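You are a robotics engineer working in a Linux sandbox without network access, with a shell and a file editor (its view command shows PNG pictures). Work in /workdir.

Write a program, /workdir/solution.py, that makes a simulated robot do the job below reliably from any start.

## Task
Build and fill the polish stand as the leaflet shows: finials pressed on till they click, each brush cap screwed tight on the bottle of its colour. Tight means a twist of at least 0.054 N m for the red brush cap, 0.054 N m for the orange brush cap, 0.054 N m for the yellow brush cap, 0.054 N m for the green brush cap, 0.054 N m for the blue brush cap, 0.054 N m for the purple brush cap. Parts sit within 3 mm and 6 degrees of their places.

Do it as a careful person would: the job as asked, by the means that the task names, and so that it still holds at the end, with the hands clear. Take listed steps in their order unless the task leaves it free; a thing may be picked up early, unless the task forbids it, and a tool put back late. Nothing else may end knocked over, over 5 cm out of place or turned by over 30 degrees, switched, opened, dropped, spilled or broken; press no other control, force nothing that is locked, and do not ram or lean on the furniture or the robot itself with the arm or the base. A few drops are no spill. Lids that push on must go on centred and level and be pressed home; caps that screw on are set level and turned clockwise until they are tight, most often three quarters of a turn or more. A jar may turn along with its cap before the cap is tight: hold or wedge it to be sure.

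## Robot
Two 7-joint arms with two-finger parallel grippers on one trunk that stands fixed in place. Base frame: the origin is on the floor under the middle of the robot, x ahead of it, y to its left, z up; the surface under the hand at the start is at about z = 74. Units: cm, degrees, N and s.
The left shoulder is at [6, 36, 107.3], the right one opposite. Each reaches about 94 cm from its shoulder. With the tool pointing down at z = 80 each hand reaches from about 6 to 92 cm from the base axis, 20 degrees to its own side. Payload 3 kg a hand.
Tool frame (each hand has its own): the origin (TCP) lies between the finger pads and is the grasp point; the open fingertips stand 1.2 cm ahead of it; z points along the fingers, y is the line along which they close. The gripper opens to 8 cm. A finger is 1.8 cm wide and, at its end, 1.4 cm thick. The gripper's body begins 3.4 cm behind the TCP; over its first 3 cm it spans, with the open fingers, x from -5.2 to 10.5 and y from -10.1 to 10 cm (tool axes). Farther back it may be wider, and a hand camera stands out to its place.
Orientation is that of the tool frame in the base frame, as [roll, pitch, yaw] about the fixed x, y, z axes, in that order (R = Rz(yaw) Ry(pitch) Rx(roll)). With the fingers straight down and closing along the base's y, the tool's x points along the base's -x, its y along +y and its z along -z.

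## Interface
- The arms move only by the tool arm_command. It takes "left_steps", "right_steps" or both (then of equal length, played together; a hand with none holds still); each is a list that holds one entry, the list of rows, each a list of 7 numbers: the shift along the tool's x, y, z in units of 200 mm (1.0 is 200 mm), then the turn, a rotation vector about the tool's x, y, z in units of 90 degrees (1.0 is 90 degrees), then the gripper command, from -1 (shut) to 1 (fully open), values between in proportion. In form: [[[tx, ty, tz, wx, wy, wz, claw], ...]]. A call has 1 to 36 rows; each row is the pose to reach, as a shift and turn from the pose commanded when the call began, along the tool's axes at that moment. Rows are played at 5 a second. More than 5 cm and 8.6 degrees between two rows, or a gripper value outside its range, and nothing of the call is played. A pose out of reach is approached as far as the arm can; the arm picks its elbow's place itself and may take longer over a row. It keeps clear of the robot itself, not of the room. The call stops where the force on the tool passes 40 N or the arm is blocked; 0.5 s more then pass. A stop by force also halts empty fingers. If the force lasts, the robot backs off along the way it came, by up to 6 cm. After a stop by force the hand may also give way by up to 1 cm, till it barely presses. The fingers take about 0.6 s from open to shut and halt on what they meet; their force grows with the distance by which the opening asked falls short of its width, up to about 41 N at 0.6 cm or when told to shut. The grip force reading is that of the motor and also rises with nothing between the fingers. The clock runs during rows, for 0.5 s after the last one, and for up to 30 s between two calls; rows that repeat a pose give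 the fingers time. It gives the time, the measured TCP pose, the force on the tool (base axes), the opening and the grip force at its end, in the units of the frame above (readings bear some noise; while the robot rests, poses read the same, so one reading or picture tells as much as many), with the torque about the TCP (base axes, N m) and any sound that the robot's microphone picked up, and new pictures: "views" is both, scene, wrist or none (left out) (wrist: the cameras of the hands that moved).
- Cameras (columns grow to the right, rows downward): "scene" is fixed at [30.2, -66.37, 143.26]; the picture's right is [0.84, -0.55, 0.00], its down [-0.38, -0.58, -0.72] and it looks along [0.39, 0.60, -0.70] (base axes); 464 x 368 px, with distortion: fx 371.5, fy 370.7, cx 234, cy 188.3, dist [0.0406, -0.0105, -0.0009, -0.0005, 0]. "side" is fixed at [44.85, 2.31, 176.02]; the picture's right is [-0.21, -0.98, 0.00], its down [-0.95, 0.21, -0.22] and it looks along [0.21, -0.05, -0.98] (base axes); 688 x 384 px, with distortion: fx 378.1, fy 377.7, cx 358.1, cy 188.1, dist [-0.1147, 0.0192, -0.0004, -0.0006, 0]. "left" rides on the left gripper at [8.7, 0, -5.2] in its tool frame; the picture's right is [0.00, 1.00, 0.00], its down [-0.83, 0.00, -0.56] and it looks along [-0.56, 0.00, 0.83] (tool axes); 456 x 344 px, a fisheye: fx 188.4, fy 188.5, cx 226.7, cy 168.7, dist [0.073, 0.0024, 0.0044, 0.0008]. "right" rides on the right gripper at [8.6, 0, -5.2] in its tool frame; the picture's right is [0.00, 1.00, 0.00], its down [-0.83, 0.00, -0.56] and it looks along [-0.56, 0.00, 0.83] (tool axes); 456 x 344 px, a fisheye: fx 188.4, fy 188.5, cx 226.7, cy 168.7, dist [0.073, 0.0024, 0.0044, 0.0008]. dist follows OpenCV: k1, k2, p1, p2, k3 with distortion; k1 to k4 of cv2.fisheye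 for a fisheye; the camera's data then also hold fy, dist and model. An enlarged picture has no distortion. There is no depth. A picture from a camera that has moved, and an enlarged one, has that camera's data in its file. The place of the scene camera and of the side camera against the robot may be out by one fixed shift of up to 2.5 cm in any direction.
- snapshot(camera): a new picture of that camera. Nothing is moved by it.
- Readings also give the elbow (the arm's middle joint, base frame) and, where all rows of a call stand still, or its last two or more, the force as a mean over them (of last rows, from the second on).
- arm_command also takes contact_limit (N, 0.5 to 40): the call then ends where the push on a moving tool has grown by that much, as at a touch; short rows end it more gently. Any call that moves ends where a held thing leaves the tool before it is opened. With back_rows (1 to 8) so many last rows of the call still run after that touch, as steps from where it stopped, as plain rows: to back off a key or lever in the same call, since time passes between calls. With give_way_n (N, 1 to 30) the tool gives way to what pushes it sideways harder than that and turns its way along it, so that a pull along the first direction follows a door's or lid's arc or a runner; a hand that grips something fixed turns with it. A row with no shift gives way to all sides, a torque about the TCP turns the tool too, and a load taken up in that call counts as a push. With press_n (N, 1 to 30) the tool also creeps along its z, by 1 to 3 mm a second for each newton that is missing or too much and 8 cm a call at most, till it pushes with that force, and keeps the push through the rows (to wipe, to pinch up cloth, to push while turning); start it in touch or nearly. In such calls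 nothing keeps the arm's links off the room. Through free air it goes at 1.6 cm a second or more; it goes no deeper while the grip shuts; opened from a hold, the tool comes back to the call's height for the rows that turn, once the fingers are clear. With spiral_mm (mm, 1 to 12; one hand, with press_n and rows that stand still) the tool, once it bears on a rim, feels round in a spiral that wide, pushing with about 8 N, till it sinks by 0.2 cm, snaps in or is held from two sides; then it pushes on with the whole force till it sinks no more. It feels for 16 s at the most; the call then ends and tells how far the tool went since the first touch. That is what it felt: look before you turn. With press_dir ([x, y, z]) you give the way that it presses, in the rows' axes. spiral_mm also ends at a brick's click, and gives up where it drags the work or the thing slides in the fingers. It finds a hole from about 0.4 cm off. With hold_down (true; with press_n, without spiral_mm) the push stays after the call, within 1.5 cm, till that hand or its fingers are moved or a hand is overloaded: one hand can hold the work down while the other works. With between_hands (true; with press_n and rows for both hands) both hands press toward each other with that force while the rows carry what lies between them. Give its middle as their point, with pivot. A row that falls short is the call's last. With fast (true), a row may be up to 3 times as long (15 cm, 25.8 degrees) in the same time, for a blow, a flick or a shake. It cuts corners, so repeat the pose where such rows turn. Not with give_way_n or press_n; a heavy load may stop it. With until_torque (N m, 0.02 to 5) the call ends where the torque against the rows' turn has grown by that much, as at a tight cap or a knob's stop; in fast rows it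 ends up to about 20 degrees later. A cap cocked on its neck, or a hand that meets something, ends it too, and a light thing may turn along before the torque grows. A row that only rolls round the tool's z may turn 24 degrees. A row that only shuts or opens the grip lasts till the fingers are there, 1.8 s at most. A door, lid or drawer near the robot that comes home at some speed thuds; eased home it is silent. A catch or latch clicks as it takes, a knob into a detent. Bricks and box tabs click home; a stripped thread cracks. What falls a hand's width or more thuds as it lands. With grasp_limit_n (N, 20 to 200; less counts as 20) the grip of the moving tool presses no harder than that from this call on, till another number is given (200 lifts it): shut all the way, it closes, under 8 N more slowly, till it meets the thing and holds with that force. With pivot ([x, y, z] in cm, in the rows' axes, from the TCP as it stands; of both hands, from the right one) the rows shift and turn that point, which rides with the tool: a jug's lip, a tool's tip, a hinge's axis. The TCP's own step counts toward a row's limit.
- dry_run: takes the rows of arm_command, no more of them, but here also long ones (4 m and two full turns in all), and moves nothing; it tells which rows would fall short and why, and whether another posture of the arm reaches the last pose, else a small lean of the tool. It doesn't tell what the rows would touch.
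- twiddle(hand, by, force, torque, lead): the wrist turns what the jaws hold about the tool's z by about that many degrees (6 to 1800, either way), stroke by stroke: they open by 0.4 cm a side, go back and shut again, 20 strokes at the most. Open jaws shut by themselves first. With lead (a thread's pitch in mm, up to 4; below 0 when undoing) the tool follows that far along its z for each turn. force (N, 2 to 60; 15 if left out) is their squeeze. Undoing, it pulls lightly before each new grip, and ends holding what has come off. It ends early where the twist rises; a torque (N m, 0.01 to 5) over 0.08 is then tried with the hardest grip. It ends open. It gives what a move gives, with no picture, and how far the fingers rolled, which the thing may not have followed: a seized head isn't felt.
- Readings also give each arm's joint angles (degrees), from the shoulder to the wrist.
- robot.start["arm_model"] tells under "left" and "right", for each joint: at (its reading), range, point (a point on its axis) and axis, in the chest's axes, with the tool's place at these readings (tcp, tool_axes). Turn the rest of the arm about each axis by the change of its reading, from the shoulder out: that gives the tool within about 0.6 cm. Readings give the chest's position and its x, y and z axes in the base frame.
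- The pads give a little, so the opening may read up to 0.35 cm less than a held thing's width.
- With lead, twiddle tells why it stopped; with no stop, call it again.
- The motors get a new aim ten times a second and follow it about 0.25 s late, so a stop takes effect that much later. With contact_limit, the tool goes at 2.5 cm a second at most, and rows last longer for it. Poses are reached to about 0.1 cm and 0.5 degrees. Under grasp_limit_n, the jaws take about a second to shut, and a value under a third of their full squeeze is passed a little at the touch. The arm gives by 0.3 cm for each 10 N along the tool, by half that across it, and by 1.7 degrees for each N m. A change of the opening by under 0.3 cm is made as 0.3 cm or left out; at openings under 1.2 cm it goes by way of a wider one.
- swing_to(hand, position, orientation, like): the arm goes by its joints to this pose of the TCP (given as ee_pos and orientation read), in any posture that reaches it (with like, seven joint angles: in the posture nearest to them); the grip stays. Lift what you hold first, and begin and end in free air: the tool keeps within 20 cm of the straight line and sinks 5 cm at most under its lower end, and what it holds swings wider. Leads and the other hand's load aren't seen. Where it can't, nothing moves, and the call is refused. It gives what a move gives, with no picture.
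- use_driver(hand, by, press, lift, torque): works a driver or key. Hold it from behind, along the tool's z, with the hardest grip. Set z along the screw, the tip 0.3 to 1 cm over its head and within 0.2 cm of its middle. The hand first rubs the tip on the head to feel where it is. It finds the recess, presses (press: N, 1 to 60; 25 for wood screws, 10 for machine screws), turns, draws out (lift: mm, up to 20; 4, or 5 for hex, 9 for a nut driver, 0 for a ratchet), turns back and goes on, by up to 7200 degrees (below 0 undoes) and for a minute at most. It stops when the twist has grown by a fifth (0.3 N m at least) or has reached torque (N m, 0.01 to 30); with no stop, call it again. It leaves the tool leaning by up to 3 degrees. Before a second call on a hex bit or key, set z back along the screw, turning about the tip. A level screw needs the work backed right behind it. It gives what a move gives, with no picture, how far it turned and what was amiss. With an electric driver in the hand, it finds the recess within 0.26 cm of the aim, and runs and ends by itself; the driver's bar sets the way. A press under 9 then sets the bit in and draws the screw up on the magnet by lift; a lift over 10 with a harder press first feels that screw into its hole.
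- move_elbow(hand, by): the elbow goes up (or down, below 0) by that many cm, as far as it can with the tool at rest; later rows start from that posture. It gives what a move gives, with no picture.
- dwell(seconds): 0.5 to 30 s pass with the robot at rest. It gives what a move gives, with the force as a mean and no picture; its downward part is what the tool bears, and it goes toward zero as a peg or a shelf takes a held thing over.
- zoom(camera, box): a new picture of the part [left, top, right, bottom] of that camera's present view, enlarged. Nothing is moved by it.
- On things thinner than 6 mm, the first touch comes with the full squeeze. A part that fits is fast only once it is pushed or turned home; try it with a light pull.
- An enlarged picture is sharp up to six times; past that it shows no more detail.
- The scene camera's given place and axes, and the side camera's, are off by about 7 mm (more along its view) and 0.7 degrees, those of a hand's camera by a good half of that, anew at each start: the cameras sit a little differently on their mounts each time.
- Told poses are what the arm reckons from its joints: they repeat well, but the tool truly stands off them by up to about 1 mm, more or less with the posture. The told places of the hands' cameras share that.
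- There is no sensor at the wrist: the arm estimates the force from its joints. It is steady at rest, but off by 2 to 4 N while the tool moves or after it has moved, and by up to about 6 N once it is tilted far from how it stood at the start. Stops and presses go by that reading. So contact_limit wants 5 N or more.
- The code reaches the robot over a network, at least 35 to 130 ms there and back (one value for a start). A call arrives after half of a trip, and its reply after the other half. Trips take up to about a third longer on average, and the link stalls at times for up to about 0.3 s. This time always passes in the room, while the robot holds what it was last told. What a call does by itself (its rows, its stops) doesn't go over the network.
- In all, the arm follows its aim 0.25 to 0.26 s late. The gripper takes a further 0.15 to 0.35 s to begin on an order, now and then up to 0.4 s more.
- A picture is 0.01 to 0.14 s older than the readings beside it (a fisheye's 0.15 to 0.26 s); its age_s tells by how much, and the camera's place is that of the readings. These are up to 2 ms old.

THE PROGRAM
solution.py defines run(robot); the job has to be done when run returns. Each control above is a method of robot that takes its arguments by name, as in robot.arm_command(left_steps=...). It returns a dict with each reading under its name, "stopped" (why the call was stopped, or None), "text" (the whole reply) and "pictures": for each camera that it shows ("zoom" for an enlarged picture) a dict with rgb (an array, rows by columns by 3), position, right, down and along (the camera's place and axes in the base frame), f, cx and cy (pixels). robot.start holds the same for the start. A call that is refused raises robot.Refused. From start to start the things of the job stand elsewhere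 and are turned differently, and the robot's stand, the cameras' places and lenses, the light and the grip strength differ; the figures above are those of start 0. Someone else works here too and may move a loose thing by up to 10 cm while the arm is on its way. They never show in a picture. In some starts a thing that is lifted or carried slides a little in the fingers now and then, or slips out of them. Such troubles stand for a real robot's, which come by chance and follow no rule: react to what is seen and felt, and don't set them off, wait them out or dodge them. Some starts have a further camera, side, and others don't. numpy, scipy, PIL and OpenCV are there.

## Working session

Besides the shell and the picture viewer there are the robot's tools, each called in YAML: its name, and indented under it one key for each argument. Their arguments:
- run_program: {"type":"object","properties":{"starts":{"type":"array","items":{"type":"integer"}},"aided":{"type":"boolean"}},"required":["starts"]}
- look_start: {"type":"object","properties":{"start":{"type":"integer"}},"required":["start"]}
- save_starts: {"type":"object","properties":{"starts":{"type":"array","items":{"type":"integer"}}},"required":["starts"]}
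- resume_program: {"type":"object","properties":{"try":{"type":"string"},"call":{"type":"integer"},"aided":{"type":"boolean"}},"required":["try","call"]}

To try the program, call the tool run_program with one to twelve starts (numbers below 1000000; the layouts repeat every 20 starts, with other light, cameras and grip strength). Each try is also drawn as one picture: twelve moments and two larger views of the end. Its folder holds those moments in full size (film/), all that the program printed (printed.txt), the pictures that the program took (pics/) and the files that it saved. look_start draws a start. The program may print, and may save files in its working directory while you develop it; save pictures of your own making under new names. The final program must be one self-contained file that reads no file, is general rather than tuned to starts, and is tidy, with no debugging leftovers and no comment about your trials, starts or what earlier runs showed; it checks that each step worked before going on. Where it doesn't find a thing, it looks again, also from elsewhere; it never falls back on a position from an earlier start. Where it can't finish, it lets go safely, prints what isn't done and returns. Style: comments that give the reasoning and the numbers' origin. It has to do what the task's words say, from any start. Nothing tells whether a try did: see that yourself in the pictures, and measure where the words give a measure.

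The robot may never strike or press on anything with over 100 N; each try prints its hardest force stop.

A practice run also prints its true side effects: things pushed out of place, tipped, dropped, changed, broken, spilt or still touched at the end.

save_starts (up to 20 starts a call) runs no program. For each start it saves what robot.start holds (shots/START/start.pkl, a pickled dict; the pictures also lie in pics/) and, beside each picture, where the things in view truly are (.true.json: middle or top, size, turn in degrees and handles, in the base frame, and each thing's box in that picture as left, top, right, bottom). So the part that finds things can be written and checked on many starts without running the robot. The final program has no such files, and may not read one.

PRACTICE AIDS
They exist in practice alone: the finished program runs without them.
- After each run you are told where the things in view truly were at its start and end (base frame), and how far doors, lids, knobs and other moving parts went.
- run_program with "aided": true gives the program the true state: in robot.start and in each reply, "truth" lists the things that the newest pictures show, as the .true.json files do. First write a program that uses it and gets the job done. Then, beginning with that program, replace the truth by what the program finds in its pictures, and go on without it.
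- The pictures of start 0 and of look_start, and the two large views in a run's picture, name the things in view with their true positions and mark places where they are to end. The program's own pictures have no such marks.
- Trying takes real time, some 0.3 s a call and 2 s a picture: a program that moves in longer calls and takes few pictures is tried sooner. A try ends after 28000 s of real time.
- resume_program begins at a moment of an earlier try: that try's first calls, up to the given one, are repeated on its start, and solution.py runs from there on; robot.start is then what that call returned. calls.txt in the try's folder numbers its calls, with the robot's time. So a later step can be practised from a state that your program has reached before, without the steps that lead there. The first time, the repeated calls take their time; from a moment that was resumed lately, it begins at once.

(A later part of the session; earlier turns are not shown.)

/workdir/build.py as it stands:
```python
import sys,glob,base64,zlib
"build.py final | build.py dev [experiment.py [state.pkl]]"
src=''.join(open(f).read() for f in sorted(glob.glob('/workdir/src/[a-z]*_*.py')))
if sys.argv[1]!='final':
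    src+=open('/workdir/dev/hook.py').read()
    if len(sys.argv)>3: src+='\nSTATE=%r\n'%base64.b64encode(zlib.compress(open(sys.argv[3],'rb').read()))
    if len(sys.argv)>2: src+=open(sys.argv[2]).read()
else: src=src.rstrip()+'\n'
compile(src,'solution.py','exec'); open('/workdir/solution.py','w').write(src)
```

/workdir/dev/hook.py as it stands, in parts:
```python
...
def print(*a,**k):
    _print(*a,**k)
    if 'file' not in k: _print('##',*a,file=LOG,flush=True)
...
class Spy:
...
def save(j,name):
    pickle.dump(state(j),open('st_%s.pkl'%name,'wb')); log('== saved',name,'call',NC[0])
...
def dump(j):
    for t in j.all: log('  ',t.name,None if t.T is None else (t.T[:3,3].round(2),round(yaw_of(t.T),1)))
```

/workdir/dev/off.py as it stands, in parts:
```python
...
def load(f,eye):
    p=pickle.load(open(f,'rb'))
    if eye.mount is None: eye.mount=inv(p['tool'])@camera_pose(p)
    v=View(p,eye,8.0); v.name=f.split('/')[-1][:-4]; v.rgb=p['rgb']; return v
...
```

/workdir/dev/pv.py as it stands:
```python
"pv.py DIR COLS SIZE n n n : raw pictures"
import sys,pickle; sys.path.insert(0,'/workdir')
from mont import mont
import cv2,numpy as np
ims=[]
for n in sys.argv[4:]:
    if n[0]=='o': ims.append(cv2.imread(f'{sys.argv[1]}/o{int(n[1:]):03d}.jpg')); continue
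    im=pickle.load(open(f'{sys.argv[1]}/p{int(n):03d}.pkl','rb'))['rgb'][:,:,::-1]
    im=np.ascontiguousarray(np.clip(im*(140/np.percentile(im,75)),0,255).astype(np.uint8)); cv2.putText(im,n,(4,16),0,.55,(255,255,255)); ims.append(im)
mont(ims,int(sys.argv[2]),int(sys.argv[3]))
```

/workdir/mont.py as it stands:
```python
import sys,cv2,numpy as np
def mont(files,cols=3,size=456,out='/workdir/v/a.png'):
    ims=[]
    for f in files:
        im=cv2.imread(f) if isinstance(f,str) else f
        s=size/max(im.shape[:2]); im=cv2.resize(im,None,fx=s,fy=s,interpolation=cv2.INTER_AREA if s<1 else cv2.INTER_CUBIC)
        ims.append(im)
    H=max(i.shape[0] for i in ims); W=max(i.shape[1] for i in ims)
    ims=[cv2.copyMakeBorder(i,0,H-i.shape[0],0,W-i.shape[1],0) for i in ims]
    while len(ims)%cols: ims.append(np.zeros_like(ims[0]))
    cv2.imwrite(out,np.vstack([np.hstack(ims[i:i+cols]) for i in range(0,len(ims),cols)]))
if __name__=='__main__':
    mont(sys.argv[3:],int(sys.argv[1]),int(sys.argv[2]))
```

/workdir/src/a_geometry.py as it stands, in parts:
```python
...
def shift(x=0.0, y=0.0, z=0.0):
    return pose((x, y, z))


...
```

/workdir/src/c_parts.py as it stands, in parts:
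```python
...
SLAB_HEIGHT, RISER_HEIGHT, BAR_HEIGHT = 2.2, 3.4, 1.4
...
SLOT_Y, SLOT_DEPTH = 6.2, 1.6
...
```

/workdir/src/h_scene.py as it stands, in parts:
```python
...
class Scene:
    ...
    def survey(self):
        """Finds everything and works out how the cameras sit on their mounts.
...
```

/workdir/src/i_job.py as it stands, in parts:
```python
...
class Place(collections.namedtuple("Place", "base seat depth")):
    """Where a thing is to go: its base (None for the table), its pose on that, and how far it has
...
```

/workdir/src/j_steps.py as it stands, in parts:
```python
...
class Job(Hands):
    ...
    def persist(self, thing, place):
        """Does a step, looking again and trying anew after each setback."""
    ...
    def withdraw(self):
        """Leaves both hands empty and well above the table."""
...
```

```bash
cd /workdir; cut -c1-260 runs/026_start41/log.txt | tail -52; cat runs/026_start41/printed.txt
```

```text
  > plan sign right [   6.29    0.     15.5    -0.   -105.     -0.  ] 5.76
1 1022 r  2  [64.08, -17.17, 91.08] [179.9, -0.1, -156.5] F [-1.1, -0.1, 0.7] g 1.6 0.1 
2 1026 r  20  [77.48, -6.27, 94.76] [-179.8, -57.9, 102.3] F [-2.7, -1.0, -1.3] g 1.6 0.1 
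3 1029 r  9  [81.49, -2.9, 95.95] [-179.6, -74.9, 71.9] F [-1.5, 0.8, -0.3] g 1.6 0.0 
  > confirm sign 1.00 [ 0.21 -0.04  0.    0.    0.   -0.11]
   measure [1] sag [-0.06 -0.    0.03] sign 0.83/46 [ 0.01 -0.01 -0.11]
5 1030 r  3 {'contact_limit': 10} [81.34, -3.03, 93.51] [-179.7, -74.9, 72.0] F [-1.4, 0.5, -0.4] g 1.6 0.0 
6 1033 r  11 {'contact_limit': 10} [81.33, -3.03, 89.97] [-179.6, -74.9, 72.0] F [-0.8, 0.3, 0.9] g 1.6 0.0 
7 1034 r  2  [81.34, -3.03, 89.97] [180.0, -74.9, 72.3] F [-0.4, 0.2, 0.9] g 0.36 41.2 
   measure [2] sag [-0.07 -0.07  0.01] sign 0.88/54 [ 0.08 -0.03  0.06]
  > grip [-0.03 -0.01 -0.07 -0.1   0.09  0.14]
9 1037 r  8  [81.34, -3.06, 95.45] [-179.6, -74.8, 72.0] F [-0.3, 0.0, -2.2] g 0.36 40.6 
10 1039 r  7  [68.78, -23.49, 95.48] [179.4, -74.9, 87.5] F [-0.8, 0.2, -0.7] g 0.36 40.8 
11 1040 r  4  [68.87, -23.5, 93.27] [179.4, -74.8, 87.5] F [-0.8, 0.4, -2.1] g 0.36 41.1 
12 1044 l  19  [57.84, -8.45, 105.4] [180.0, 10.0, 141.7] F [1.0, 2.1, -0.5] g 2.36 0.0 
  > in hand 0.90 [ 0.13  0.01  0.29  0.06 -0.23 -0.45]
   measure [5, 3] sag [-0.13 -0.03  0.13] slab 0.97/68 [0.11 0.03 0.01] riser 1.00/15 [ 0.1   0.04 -0.  ] well bar 0.74/104 [ 0.13 -0.01 -0.1 ] well bar 0.83/88 [-0.11  0.03 -0.05]
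   measure [5, 3] sag [-0.11 -0.03  0.11] slab 0.94/68 [0.07 0.02 0.07] riser 1.00/15 [0.07 0.02 0.06] well bar 0.82/103 [0.1  0.03 0.01] well bar 0.68/88 [0.01 0.02 0.02]
16 1047 r  9  [68.77, -25.04, 92.17] [-176.8, -81.9, 83.7] F [-2.1, 0.6, -1.3] g 0.36 40.7 
17 1050 r  13 {'contact_limit': 8} [68.82, -25.08, 90.76] [-177.2, -81.9, 84.0] F [-0.7, 0.9, -0.5] g 0.36 41.4 
  > peck 0 [ 0.05  0.04 -0.    0.   -0.11  0.05] None
18 1053 r  8  [68.69, -26.28, 90.84] [-177.3, -83.1, 84.3] F [-2.1, 5.2, -2.5] g 0.36 41.1 
19 1054 r  4  [68.73, -25.76, 90.86] [-178.3, -80.9, 85.3] F [-1.8, 4.0, -1.9] g 0.36 40.9 
20 1055 r  4  [68.79, -25.27, 90.85] [-178.2, -79.0, 85.1] F [-1.7, 3.7, 0.1] g 0.36 40.8 
21 1057 r  4  [68.81, -24.72, 90.87] [-178.6, -76.7, 85.4] F [-2.1, 3.5, -1.2] g 0.36 40.9 
22 1058 r  4  [68.84, -24.19, 90.84] [-179.1, -74.6, 85.9] F [-1.2, 3.3, -1.7] g 0.36 41.3 
23 1059 r  3  [68.84, -23.91, 90.77] [-178.6, -73.4, 85.4] F [-0.4, 2.9, -2.2] g 0.36 40.7 
  > level [ 0.37 -0.02  0.57 -0.   -1.62  0.07]
24 1061 r  8 {'contact_limit': 10} [68.85, -23.93, 90.19] [-178.8, -73.4, 85.5] F [-1.3, 2.8, 2.7] g 0.36 41.1 
  > down [ 0.39  0.02 -0.01  0.05 -1.62 -0.02]
  > in hand 0.87 [-0.07  0.   -0.   -0.02  1.6   0.15]
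  > misfit 0.02
27 1063 r  2  [68.85, -23.93, 90.2] [-178.8, -73.4, 85.5] F [-1.8, 0.7, -0.7] g 1.08 0.0 
28 1065 r  8  [68.87, -23.99, 94.97] [-179.2, -72.7, 85.9] F [-2.0, 1.3, -1.8] g 1.08 0.0 
   measure [8] sag [-0.02  0.   -0.01] slab 0.90/46 [-0.07  0.    0.08] riser 0.97/31 [-0.12 -0.03  0.08] well bar 0.54/80 [-0.08 -0.04  0.15] well bar 0.82/84 [ 0.09 -0.05  0.04]
  > seated sign 0.84 [ 0.06 -0.02 -0.01  0.04 -0.06  0.03]
30 1067 r  7  [68.85, -24.02, 105.95] [-179.2, -72.7, 85.9] F [-0.3, 0.4, -0.4] g 1.08 0.0 
31 1068 l  2  [57.83, -8.43, 105.96] [180.0, 10.0, 141.7] F [0.1, 1.2, 0.7] g 2.36 0.1 
```

```bash
cd /workdir && cat > dev/x9.py <<'E'
def run(robot):
    j=Job(Spy(robot)); j.survey(); dump(j); save(j,'survey')
    t=j.sign; place=Place(j.slab, shift(0, SLOT_Y, SLAB_HEIGHT - SLOT_DEPTH), SLOT_DEPTH)
    try: j.persist(t,place)
    except Exception: print(traceback.format_exc()[-600:])
    j.withdraw()
E
python3 build.py dev dev/x9.py
```

```text
(no output)
```

run_program:
  starts: [40,50,48,53]

```text
start 40: the program ran to its end; ended at 459 s after 203 calls; force stops 0; side effects: none; picture: runs/027_start40/film.png
truly, at the start (base frame, cm): marble slab middle [62.2, -5.0, 78.0], turned -88.0 degrees; riser block middle [74.8, -27.5, 75.7], turned -90.0 degrees; well bar middle [48.8, -33.4, 74.7], turned -88.0 degrees; well bar middle [67.7, -33.2, 74.7], turned -88.0 degrees; colour sign middle [93.0, 7.6, 82.6], turned -100.0 degrees; red polish bottle middle [66.1, 15.6, 76.3], turned -91.0 degrees; orange polish bottle middle [53.3, 10.7, 76.3], turned -63.0 degrees; yellow polish bottle middle [65.7, 30.5, 76.3], turned -117.0 degrees; green polish bottle middle [65.5, 24.6, 76.3], turned -60.0 degrees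; blue polish bottle middle [48.5, 16.8, 76.3], turned -67.0 degrees; purple polish bottle middle [78.4, -2.1, 76.3], turned -92.0 degrees; brass finial middle [75.1, -6.4, 74.9], turned -79.0 degrees; brass finial middle [80.2, -23.3, 74.9], turned -62.0 degrees; red brush cap middle [76.0, 22.2, 77.8], turned -87.0 degrees; orange brush cap middle [76.6, 9.6, 77.8], turned -87.0 degrees; yellow brush cap middle [75.6, 30.6, 77.8], turned -87.0 degrees
truly, at the end (base frame, cm): marble slab middle [62.2, -5.0, 78.0], turned -88.0 degrees; riser block middle [74.8, -27.5, 75.7], turned -90.0 degrees; well bar middle [48.8, -33.4, 74.7], turned -88.0 degrees; well bar middle [67.7, -33.2, 74.7], turned -88.0 degrees; colour sign middle [93.0, 7.6, 82.6], turned -100.0 degrees; red polish bottle middle [66.1, 15.6, 76.3], turned -91.0 degrees; orange polish bottle middle [53.3, 10.7, 76.3], turned -63.0 degrees; yellow polish bottle middle [65.7, 30.5, 76.3], turned -117.0 degrees; green polish bottle middle [65.5, 24.6, 76.3], turned -60.0 degrees; blue polish bottle middle [48.5, 16.8, 76.3], turned -67.0 degrees; purple polish bottle middle [78.4, -2.1, 76.3], turned -92.0 degrees; brass finial middle [75.1, -6.4, 74.9], turned -79.0 degrees; brass finial middle [80.2, -23.3, 74.9], turned -62.0 degrees; red brush cap middle [76.0, 22.2, 77.8], turned -87.0 degrees; orange brush cap middle [76.6, 9.6, 77.8], turned -87.0 degrees; yellow brush cap middle [75.6, 30.6, 77.8], turned -87.0 degrees
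Setback at the sign: the left hand was stopped: out of reach.
Setback at the sign: the sign is nowhere to be seen.
Setback at the sign: the sign is nowhere to be seen.
Setback at the sign: the sign is nowhere to be seen.
Setback at the sign: the sign is nowhere to be seen.
Setback at the sign: the sign is nowhere to be seen.
Traceback (most recent call last):
  File "solution.py", line 1720, in run
    try: j.persist(t,place)
         ~~~~~~~~~^^^^^^^^^
  File "solution.py", line 1621, in persist
    raise setback
  File "solution.py", line 1616, in persist
    self.recover(thing, place, setback)
    ~~~~~~~~~~~~^^^^^^^^^^^^^^^^^^^^^^^
  File "solution.py", line 1603, in recover
    views = self.hunt(lost, found)
  File "solution.py", line 1189, in hunt
    raise Missing(thing, "is nowhere to be seen")
<run_path>.Missing: the sign is nowhere to be seen

start 50: the program ran to its end; ended at 122 s after 49 calls; force stops 0; side effects: none; picture: runs/027_start50/film.png
truly, at the start (base frame, cm): marble slab middle [66.7, 1.5, 78.0], turned -97.0 degrees; riser block middle [77.7, -29.0, 75.7], turned -94.0 degrees; well bar middle [48.1, -21.6, 74.7], turned -102.0 degrees; well bar middle [64.4, -28.1, 74.7], turned -103.0 degrees; colour sign middle [91.7, 19.7, 82.6], turned -117.0 degrees; red polish bottle middle [54.9, 28.8, 76.3], turned -98.0 degrees; orange polish bottle middle [51.0, 21.4, 76.3], turned -113.0 degrees; yellow polish bottle middle [54.3, 38.9, 76.3], turned -91.0 degrees; green polish bottle middle [50.1, 27.7, 76.3], turned -118.0 degrees; blue polish bottle middle [59.1, 18.7, 76.3], turned -60.0 degrees; purple polish bottle middle [68.0, 17.7, 76.3], turned -103.0 degrees; brass finial middle [80.6, 1.9, 74.9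], turned -94.0 degrees; brass finial middle [71.8, -13.9, 74.9], turned -91.0 degrees; red brush cap middle [74.4, 31.3, 77.8], turned -92.0 degrees; orange brush cap middle [74.0, 18.7, 77.8], turned -92.0 degrees; yellow brush cap middle [74.7, 39.7, 77.8], turned -92.0 degrees
truly, at the end (base frame, cm): marble slab middle [66.7, 1.5, 78.0], turned -97.0 degrees; riser block middle [77.7, -29.0, 75.7], turned -94.0 degrees; well bar middle [48.1, -21.6, 74.7], turned -102.0 degrees; well bar middle [64.4, -28.1, 74.7], turned -103.0 degrees; colour sign middle [91.7, 19.7, 82.6], turned -117.0 degrees; red polish bottle middle [54.9, 28.8, 76.3], turned -98.0 degrees; orange polish bottle middle [51.0, 21.4, 76.3], turned -113.0 degrees; yellow polish bottle middle [54.3, 38.9, 76.3], turned -91.0 degrees; green polish bottle middle [50.1, 27.7, 76.3], turned -118.0 degrees; blue polish bottle middle [59.1, 18.7, 76.3], turned -60.0 degrees; purple polish bottle middle [68.0, 17.7, 76.3], turned -103.0 degrees; brass finial middle [80.6, 1.9, 74.9], turned -94.0 degrees; brass finial middle [71.8, -13.9, 74.9], turned -91.0 degrees; red brush cap middle [74.4, 31.3, 77.8], turned -92.0 degrees; orange brush cap middle [74.0, 18.7, 77.8], turned -92.0 degrees; yellow brush cap middle [74.7, 39.7, 77.8], turned -92.0 degrees
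Setback at the sign: neither hand can bring the sign to its place.
Setback at the sign: neither hand can bring the sign to its place.
Setback at the sign: neither hand can bring the sign to its place.
Setback at the sign: neither hand can bring the sign to its place.
Setback at the sign: neither hand can bring the sign to its place.
Setback at the sign: neither hand can bring the sign to its place.
~~~~^^^^^^^^^
  File "solution.py", line 1621, in persist
    raise setback
  File "solution.py", line 1617, in persist
    return self.install(thing, place)
           ~~~~~~~~~~~~^^^^^^^^^^^^^^
  File "solution.py", line 1556, in install
    arm = next((arm for arm in self.arms if arm.held), None) or self.fetch(thing, place)
                                                                ~~~~~~~~~~^^^^^^^^^^^^^^
  File "solution.py", line 1422, in fetch
    raise Setback(f"neither hand can bring the {thing.name} to its place")
<run_path>.Setback: neither hand can bring the sign to its place

start 48: the program ran to its end; ended at 230 s after 83 calls; force stops 0; side effects: none; picture: runs/027_start48/film.png
truly, at the start (base frame, cm): marble slab middle [64.2, -28.0, 78.0], turned -66.0 degrees; riser block middle [83.3, -51.8, 75.7], turned -93.0 degrees; well bar middle [56.5, -59.3, 74.7], turned -92.0 degrees; well bar middle [70.2, -56.3, 74.7], turned -71.0 degrees; colour sign middle [94.9, -17.9, 82.6], turned -111.0 degrees; red polish bottle middle [53.9, -3.6, 76.3], turned -67.0 degrees; orange polish bottle middle [58.5, -10.3, 76.3], turned -98.0 degrees; yellow polish bottle middle [66.1, 0.3, 76.3], turned -61.0 degrees; green polish bottle middle [63.1, 10.8, 76.3], turned -57.0 degrees; blue polish bottle middle [54.2, 1.5, 76.3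], turned -77.0 degrees; purple polish bottle middle [67.2, -9.4, 76.3], turned -113.0 degrees; brass finial middle [84.0, -20.5, 74.9], turned -97.0 degrees; brass finial middle [83.4, -30.9, 74.9], turned -110.0 degrees; red brush cap middle [74.6, 7.8, 77.8], turned -95.0 degrees; orange brush cap middle [73.5, -4.8, 77.8], turned -95.0 degrees; yellow brush cap middle [75.4, 16.2, 77.8], turned -95.0 degrees
truly, at the end (base frame, cm): marble slab middle [64.2, -28.0, 78.0], turned -66.0 degrees; riser block middle [83.3, -51.8, 75.7], turned -93.0 degrees; well bar middle [56.5, -59.3, 74.7], turned -92.0 degrees; well bar middle [70.2, -56.3, 74.7], turned -71.0 degrees; colour sign middle [94.9, -17.9, 82.6], turned -111.0 degrees; red polish bottle middle [53.9, -3.6, 76.3], turned -67.0 degrees; orange polish bottle middle [58.5, -10.3, 76.3], turned -98.0 degrees; yellow polish bottle middle [66.1, 0.3, 76.3], turned -61.0 degrees; green polish bottle middle [63.1, 10.8, 76.3], turned -57.0 degrees; blue polish bottle middle [54.2, 1.5, 76.3], turned -77.0 degrees; purple polish bottle middle [67.2, -9.4, 76.3], turned -113.0 degrees; brass finial middle [84.0, -20.5, 74.9], turned -97.0 degrees; brass finial middle [83.4, -30.9, 74.9], turned -110.0 degrees; red brush cap middle [74.6, 7.8, 77.8], turned -95.0 degrees; orange brush cap middle [73.5, -4.8, 77.8], turned -95.0 degrees; yellow brush cap middle [75.4, 16.2, 77.8], turned -95.0 degrees
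Setback at the sign: the right hand was stopped: out of reach.
Setback at the sign: the right hand was stopped: out of reach.
Setback at the sign: the right hand was stopped: out of reach.
Setback at the sign: the right hand was stopped: out of reach.
Setback at the sign: the right hand was stopped: out of reach.
Setback at the sign: the right hand was stopped: out of reach.
~~~~~~~~~~~~~~~~~~~~~~~~~~~^^^^^^^^^^^^^^
  File "solution.py", line 1462, in draw_nearer
    self.approach(arm, sign, Grasp(inv(start) @ askew @ grasp.pose, 4 - OPEN_BY, 0))
    ~~~~~~~~~~~~~^^^^^^^^^^^^^^^^^^^^^^^^^^^^^^^^^^^^^^^^^^^^^^^^^^^^^^^^^^^^^^^^^^^
  File "solution.py", line 1240, in approach
    arm.travel(shift(z=6) @ thing.T @ grasp.pose, self.things)
    ~~~~~~~~~~^^^^^^^^^^^^^^^^^^^^^^^^^^^^^^^^^^^^^^^^^^^^^^^^
  File "solution.py", line 854, in travel
    raise Setback(f"the {self.side} hand was stopped: {stopped}")
<run_path>.Setback: the right hand was stopped: out of reach

start 53: the program ran to its end; ended at 134 s after 67 calls; force stops 0; side effects: none; picture: runs/027_start53/film.png
truly, at the start (base frame, cm): marble slab middle [67.5, -17.4, 78.0], turned -90.0 degrees; riser block middle [76.3, -42.6, 75.7], turned -100.0 degrees; well bar middle [53.6, -45.8, 74.7], turned -110.0 degrees; well bar middle [66.6, -47.2, 74.7], turned -83.0 degrees; colour sign middle [90.3, 0.3, 82.6], turned -78.0 degrees; red polish bottle middle [69.2, 9.3, 76.3], turned -114.0 degrees; orange polish bottle middle [54.9, -11.0, 76.3], turned -85.0 degrees; yellow polish bottle middle [60.8, 4.0, 76.3], turned -94.0 degrees; green polish bottle middle [48.8, 12.8, 76.3], turned -83.0 degrees; blue polish bottle middle [48.8, 6.0, 76.3], turned -82.0 degrees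; purple polish bottle middle [68.1, 2.1, 76.3], turned -112.0 degrees; brass finial middle [78.1, -9.2, 74.9], turned -82.0 degrees; brass finial middle [78.3, -20.0, 74.9], turned -88.0 degrees; red brush cap middle [76.0, 12.3, 77.8], turned -86.0 degrees; orange brush cap middle [76.9, -0.3, 77.8], turned -86.0 degrees; yellow brush cap middle [75.4, 20.7, 77.8], turned -86.0 degrees
truly, at the end (base frame, cm): marble slab middle [67.5, -17.4, 78.0], turned -90.0 degrees; riser block middle [76.3, -42.6, 75.7], turned -100.0 degrees; well bar middle [53.6, -45.8, 74.7], turned -110.0 degrees; well bar middle [66.6, -47.2, 74.7], turned -83.0 degrees; colour sign middle [73.7, -17.4, 82.8], turned -90.0 degrees; red polish bottle middle [69.2, 9.3, 76.3], turned -114.0 degrees; orange polish bottle middle [54.9, -11.0, 76.3], turned -85.0 degrees; yellow polish bottle middle [60.8, 4.0, 76.3], turned -94.0 degrees; green polish bottle middle [48.8, 12.8, 76.3], turned -83.0 degrees; blue polish bottle middle [48.8, 6.0, 76.3], turned -82.0 degrees; purple polish bottle middle [68.1, 2.1, 76.3], turned -112.0 degrees; brass finial middle [78.1, -9.2, 74.9], turned -82.0 degrees; brass finial middle [78.3, -20.0, 74.9], turned -88.0 degrees; red brush cap middle [76.0, 12.3, 77.8], turned -86.0 degrees; orange brush cap middle [76.9, -0.3, 77.8], turned -86.0 degrees; yellow brush cap middle [75.4, 20.7, 77.8], turned -86.0 degrees
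```

```bash
cd /workdir; for d in runs/027_*; do echo == $d; sed -n '/saved survey/,$p' $d/log.txt | grep -E "^  >|^##" | cut -c1-200 | head -40; done
```

```text
== runs/027_start40
  > seated sign 0.20 [-0.03 -0.06  0.25  0.61  0.63 -0.31]
  > seated sign 0.19 [ 0.   -0.05  0.21  0.53  0.1  -0.44]
  > seated sign 0.18 [ 0.01 -0.04 -0.2   0.16 -0.07 -0.23]
  > seated sign 0.14 [ 0.02  0.03 -0.44 -0.08  0.54  0.18]
  > seated sign 0.18 [-0.01  0.01 -0.44 -0.1   0.74  0.31]
  > seated sign 0.20 [-0.02  0.02 -0.35 -0.03  0.18  0.29]
  > seated sign 0.12 [ 0.    0.01 -0.18 -0.11 -1.25  0.14]
  > seated sign 0.12 [-0.05 -0.02 -0.44 -0.08  1.08 -0.13]
  > seated sign 0.14 [-0.04 -0.   -0.47 -0.12  0.95 -0.19]
  > found sign [ 99.12   9.82  74.4    0.    -0.   -41.26]
  > plan sign left [ -6.29   0.    15.5  142.8   -0.   109.58] 8.87
## Setback at the sign: the left hand was stopped: out of reach.
## Setback at the sign: the sign is nowhere to be seen.
  > group holder 0.60 [ 99.12   9.82  74.     0.    -0.   -41.26]
## Setback at the sign: the sign is nowhere to be seen.
## Setback at the sign: the sign is nowhere to be seen.
  > group holder 0.60 [ 99.12   9.82  74.     0.    -0.   -41.26]
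## Setback at the sign: the sign is nowhere to be seen.
## Setback at the sign: the sign is nowhere to be seen.
## Traceback (most recent call last):
== runs/027_start48
  > draw right [   6.29    0.     15.5    -0.   -105.     -0.  ] 32 1.00 -12.00
  > confirm sign 0.93 [ 0.09 -0.14 -0.    0.   -0.   -0.1 ]
## Setback at the sign: the right hand was stopped: out of reach.
  > group holder 0.80 [  95.12  -17.73   74.     -0.     -0.   -109.95]
  > found sign [  94.72  -17.71   74.4    -0.     -0.   -109.88]
  > also red bottle False [53.89 -3.63 74.    0.    0.   22.86]
  > also blue bottle False [54.18  1.52 74.   -0.    0.   13.38]
  > draw right [   6.29    0.     15.5    -0.   -105.     -0.  ] 28 1.00 -12.00
## Setback at the sign: the right hand was stopped: out of reach.
  > group holder 0.80 [  95.11  -17.74   74.     -0.      0.   -109.68]
  > found sign [  94.7   -17.72   74.4    -0.     -0.   -109.6 ]
  > also red bottle False [53.89 -3.63 74.    0.    0.   22.86]
  > draw right [   6.29    0.     15.5    -0.   -105.     -0.  ] 28 1.00 -12.00
## Setback at the sign: the right hand was stopped: out of reach.
  > group holder 0.79 [  94.92  -17.89   74.     -0.      0.   -111.66]
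  > found sign [  94.51  -17.86   74.4    -0.     -0.   -111.58]
  > also red bottle False [53.89 -3.63 74.    0.    0.   22.86]
  > draw right [   6.29    0.     15.5    -0.   -105.     -0.  ] 24 1.00 -8.00
## Setback at the sign: the right hand was stopped: out of reach.
  > group holder 0.83 [  95.07  -17.94   74.     -0.      0.   -110.03]
  > found sign [  94.66  -17.92   74.4    -0.     -0.   -109.96]
  > also red bottle False [53.89 -3.63 74.    0.    0.   22.86]
  > also blue bottle False [54.18  1.52 74.   -0.    0.   13.38]
  > draw right [   6.29    0.     15.5    -0.   -105.     -0.  ] 32 1.00 -12.00
## Setback at the sign: the right hand was stopped: out of reach.
  > group holder 0.78 [  95.13  -17.72   74.     -0.      0.   -109.66]
  > found sign [  94.73  -17.7    74.4    -0.     -0.   -109.59]
  > also blue bottle False [54.18  1.52 74.   -0.    0.   13.38]
  > draw right [   6.29    0.     15.5    -0.   -105.     -0.  ] 28 1.00 -12.00
## Setback at the sign: the right hand was stopped: out of reach.
## ~~~~~~~~~~~~~~~~~~~~~~~~~~~^^^^^^^^^^^^^^
== runs/027_start50
## Setback at the sign: neither hand can bring the sign to its place.
  > group holder 0.93 [  91.9    19.59   74.     -0.      0.   -117.63]
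  > found sign [  91.7    19.63   74.4    -0.      0.   -116.84]
## Setback at the sign: neither hand can bring the sign to its place.
  > group holder 0.95 [  91.89   19.58   74.     -0.      0.   -117.61]
  > found sign [  91.69   19.62   74.4    -0.      0.   -116.81]
## Setback at the sign: neither hand can bring the sign to its place.
  > group holder 0.94 [  91.88   19.55   74.     -0.      0.   -117.58]
  > found sign [  91.68   19.6    74.4    -0.      0.   -116.78]
## Setback at the sign: neither hand can bring the sign to its place.
  > group holder 0.93 [  91.87   19.59   74.     -0.      0.   -117.55]
  > found sign [  91.67   19.64   74.4    -0.      0.   -116.75]
## Setback at the sign: neither hand can bring the sign to its place.
  > group holder 0.92 [  91.88   19.57   74.     -0.      0.   -117.58]
  > found sign [  91.68   19.61   74.4    -0.      0.   -116.78]
## Setback at the sign: neither hand can bring the sign to its place.
## ~~~~^^^^^^^^^
== runs/027_start53
  > draw left [ -6.25   0.    15.6  155.88  -0.    90.  ] 8 1.00 4.00
  > confirm sign 1.00 [ 0.   -0.01  0.    0.   -0.   -0.05]
  > plan sign left [ -6.29   0.    15.5  142.8   -0.   109.58] 7.80
  > confirm sign 1.00 [-0.01  0.08  0.   -0.    0.   -0.04]
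  > grip [ 0.02 -0.    0.04 -0.13  0.02  0.12]
  > in hand 0.89 [-0.02  0.02  0.13  0.17 -0.33  0.25]
  > peck 0 [ 0.01 -0.03 -0.08 -0.12  0.12  0.02] None
  > level [-0.55  0.    0.51 -0.01  2.12 -0.02]
  > down [-0.53 -0.02 -0.16  0.02  1.92 -0.02]
  > in hand 0.89 [-0.09 -0.02  0.01 -0.28  2.07 -0.07]
  > misfit 0.09
  > seated sign 0.90 [-0.03  0.01 -0.05 -0.23  0.09 -0.09]
```

```bash
cd /workdir && grep -E "reach" runs/027_start48/log.txt | grep -v "^##" | cut -c1-420 | head -4; grep -B6 -m1 "out of reach" runs/027_start48/log.txt | cut -c1-200; grep -E "^   (sign|holder|leaflet|rack|slab)" runs/027_start4[08]/log.txt runs/027_start50/log.txt; python3 dev/pv.py runs/027_start40 5 360 1 2 3 4 5 6 7 8 9 10 11 12 13 14 15; python3 - <<'E'
import pickle
s=pickle.load(open('/workdir/shots/0/start.pkl','rb'))
import pprint; pprint.pprint(s['arm_model']['right'],width=200,compact=True)
E
```

```text
31 82 r  3 {'contact_limit': 10} [92.19, -23.67, 94.43] [179.8, -74.3, 36.0] F [2.3, 5.2, -0.9] g 3.99 0.1 right hand out of reach, approached as far as the arm can: row 3 (row 3: joint 2, 7 at its end (1 is at the shoulder); short by 0.9 cm and 1.0 degrees)
41 112 r  9  [92.26, -23.5, 96.13] [-179.8, -72.7, 37.3] F [0.2, 3.4, -0.2] g 3.99 0.1 right hand out of reach, approached as far as the arm can: row 6 (row 6: joint 2, 7 at its end (1 is at the shoulder); short by 0.5 cm and 5.0 degrees)
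51 140 r  9  [92.26, -23.85, 96.17] [180.0, -73.2, 37.3] F [-1.7, 5.3, 0.1] g 3.99 0.0 right hand out of reach, approached as far as the arm can: row 6 (row 6: joint 2, 7 at its end (1 is at the shoulder); short by 0.5 cm and 6.0 degrees)
61 169 r  10  [91.72, -23.77, 96.26] [179.6, -72.4, 38.7] F [2.1, 3.6, -2.0] g 3.99 0.1 right hand out of reach, approached as far as the arm can: row 7 (row 7: joint 2, 7 at its end (1 is at the shoulder); short by 0.7 cm and 6.0 degrees)
26 68 l  17  [45.96, 51.95, 106.01] [-179.9, -0.2, 179.9] F [-0.5, -0.7, -0.3] g 7.99 0.0 
27 69 r  2  [46.02, -51.97, 105.98] [179.9, -0.1, -179.9] F [0.2, 1.6, 0.3] g 3.99 0.0 
28 74 r  20  [71.21, -36.61, 100.53] [179.9, -40.5, -62.6] F [0.9, 2.5, 1.7] g 3.99 0.1 
29 81 r  20  [92.4, -23.62, 96.06] [-179.9, -74.6, 36.1] F [0.2, 4.2, -1.0] g 3.99 0.1 
  > confirm sign 0.93 [ 0.09 -0.14 -0.    0.   -0.   -0.1 ]
   measure [12] sag [-0.07 -0.02  0.08] sign 0.96/67 [-0.01  0.    0.03]
31 82 r  3 {'contact_limit': 10} [92.19, -23.67, 94.43] [179.8, -74.3, 36.0] F [2.3, 5.2, -0.9] g 3.99 0.1 right hand out of reach, approached as far as the arm can: row 3 (row 3: joint 2, 7 at its en
runs/027_start40/log.txt:   slab (array([62.19, -4.99, 74.  ]), -88.4)
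runs/027_start40/log.txt:   leaflet (array([ 89.56, -12.02,  74.3 ]), -98.8)
runs/027_start40/log.txt:   sign None
runs/027_start40/log.txt:   holder None
runs/027_start40/log.txt:   rack (array([76.17, 20.08, 74.  ]), -87.3)
runs/027_start48/log.txt:   slab (array([ 64.14, -27.96,  74.  ]), -66.1)
runs/027_start48/log.txt:   leaflet (array([ 88.95, -54.12,  74.3 ]), -87.2)
runs/027_start48/log.txt:   sign (array([ 94.91, -17.87,  74.4 ]), -111.0)
runs/027_start48/log.txt:   holder (array([ 95.15, -17.93,  74.  ]), -111.1)
runs/027_start48/log.txt:   rack (array([74.43,  5.69, 74.  ]), -95.1)
runs/027_start50/log.txt:   slab (array([66.68,  1.46, 74.  ]), -96.8)
runs/027_start50/log.txt:   leaflet (array([ 87.23, -16.73,  74.3 ]), -79.3)
runs/027_start50/log.txt:   sign (array([91.67, 19.66, 74.4 ]), -117.1)
runs/027_start50/log.txt:   holder (array([91.87, 19.61, 74.  ]), -117.9)
runs/027_start50/log.txt:   rack (array([74.37, 29.18, 74.  ]), -92.1)
{'at': [5.59, 6.45, 1.81, 113.97, -0.32, 59.49, 7.61],
 'axis': [[0.0, 0.0, 1.0], [-0.0974, 0.9952, 0.0], [0.1118, 0.0109, 0.9937], [-0.1287, 0.9917, 0.0036], [0.855, 0.1128, -0.5062], [-0.1315, 0.9913, -0.0013], [0.0019, -0.0011, -1.0]],
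 'point': [[6.0, -36.0, 0.0], [6.0, -36.0, 0.0], [9.53, -35.65, 31.4], [17.66, -34.6, 30.47], [54.64, -29.75, 18.15], [54.64, -29.75, 18.15], [63.38, -28.61, 7.46]],
 'range': [[-164.0, 164.0], [-99.0, 99.0], [-164.0, 164.0], [6.0, 174.0], [-164.0, 164.0], [-33.0, 179.0], [-209.0, 119.0]],
 'slides': [False, False, False, False, False, False, False],
 'tcp': [63.4, -28.62, -2.54],
 'tool_axes': [[-1.0, 0.001, -0.0019], [0.001, 1.0, -0.0011], [0.0019, -0.0011, -1.0]]}
```

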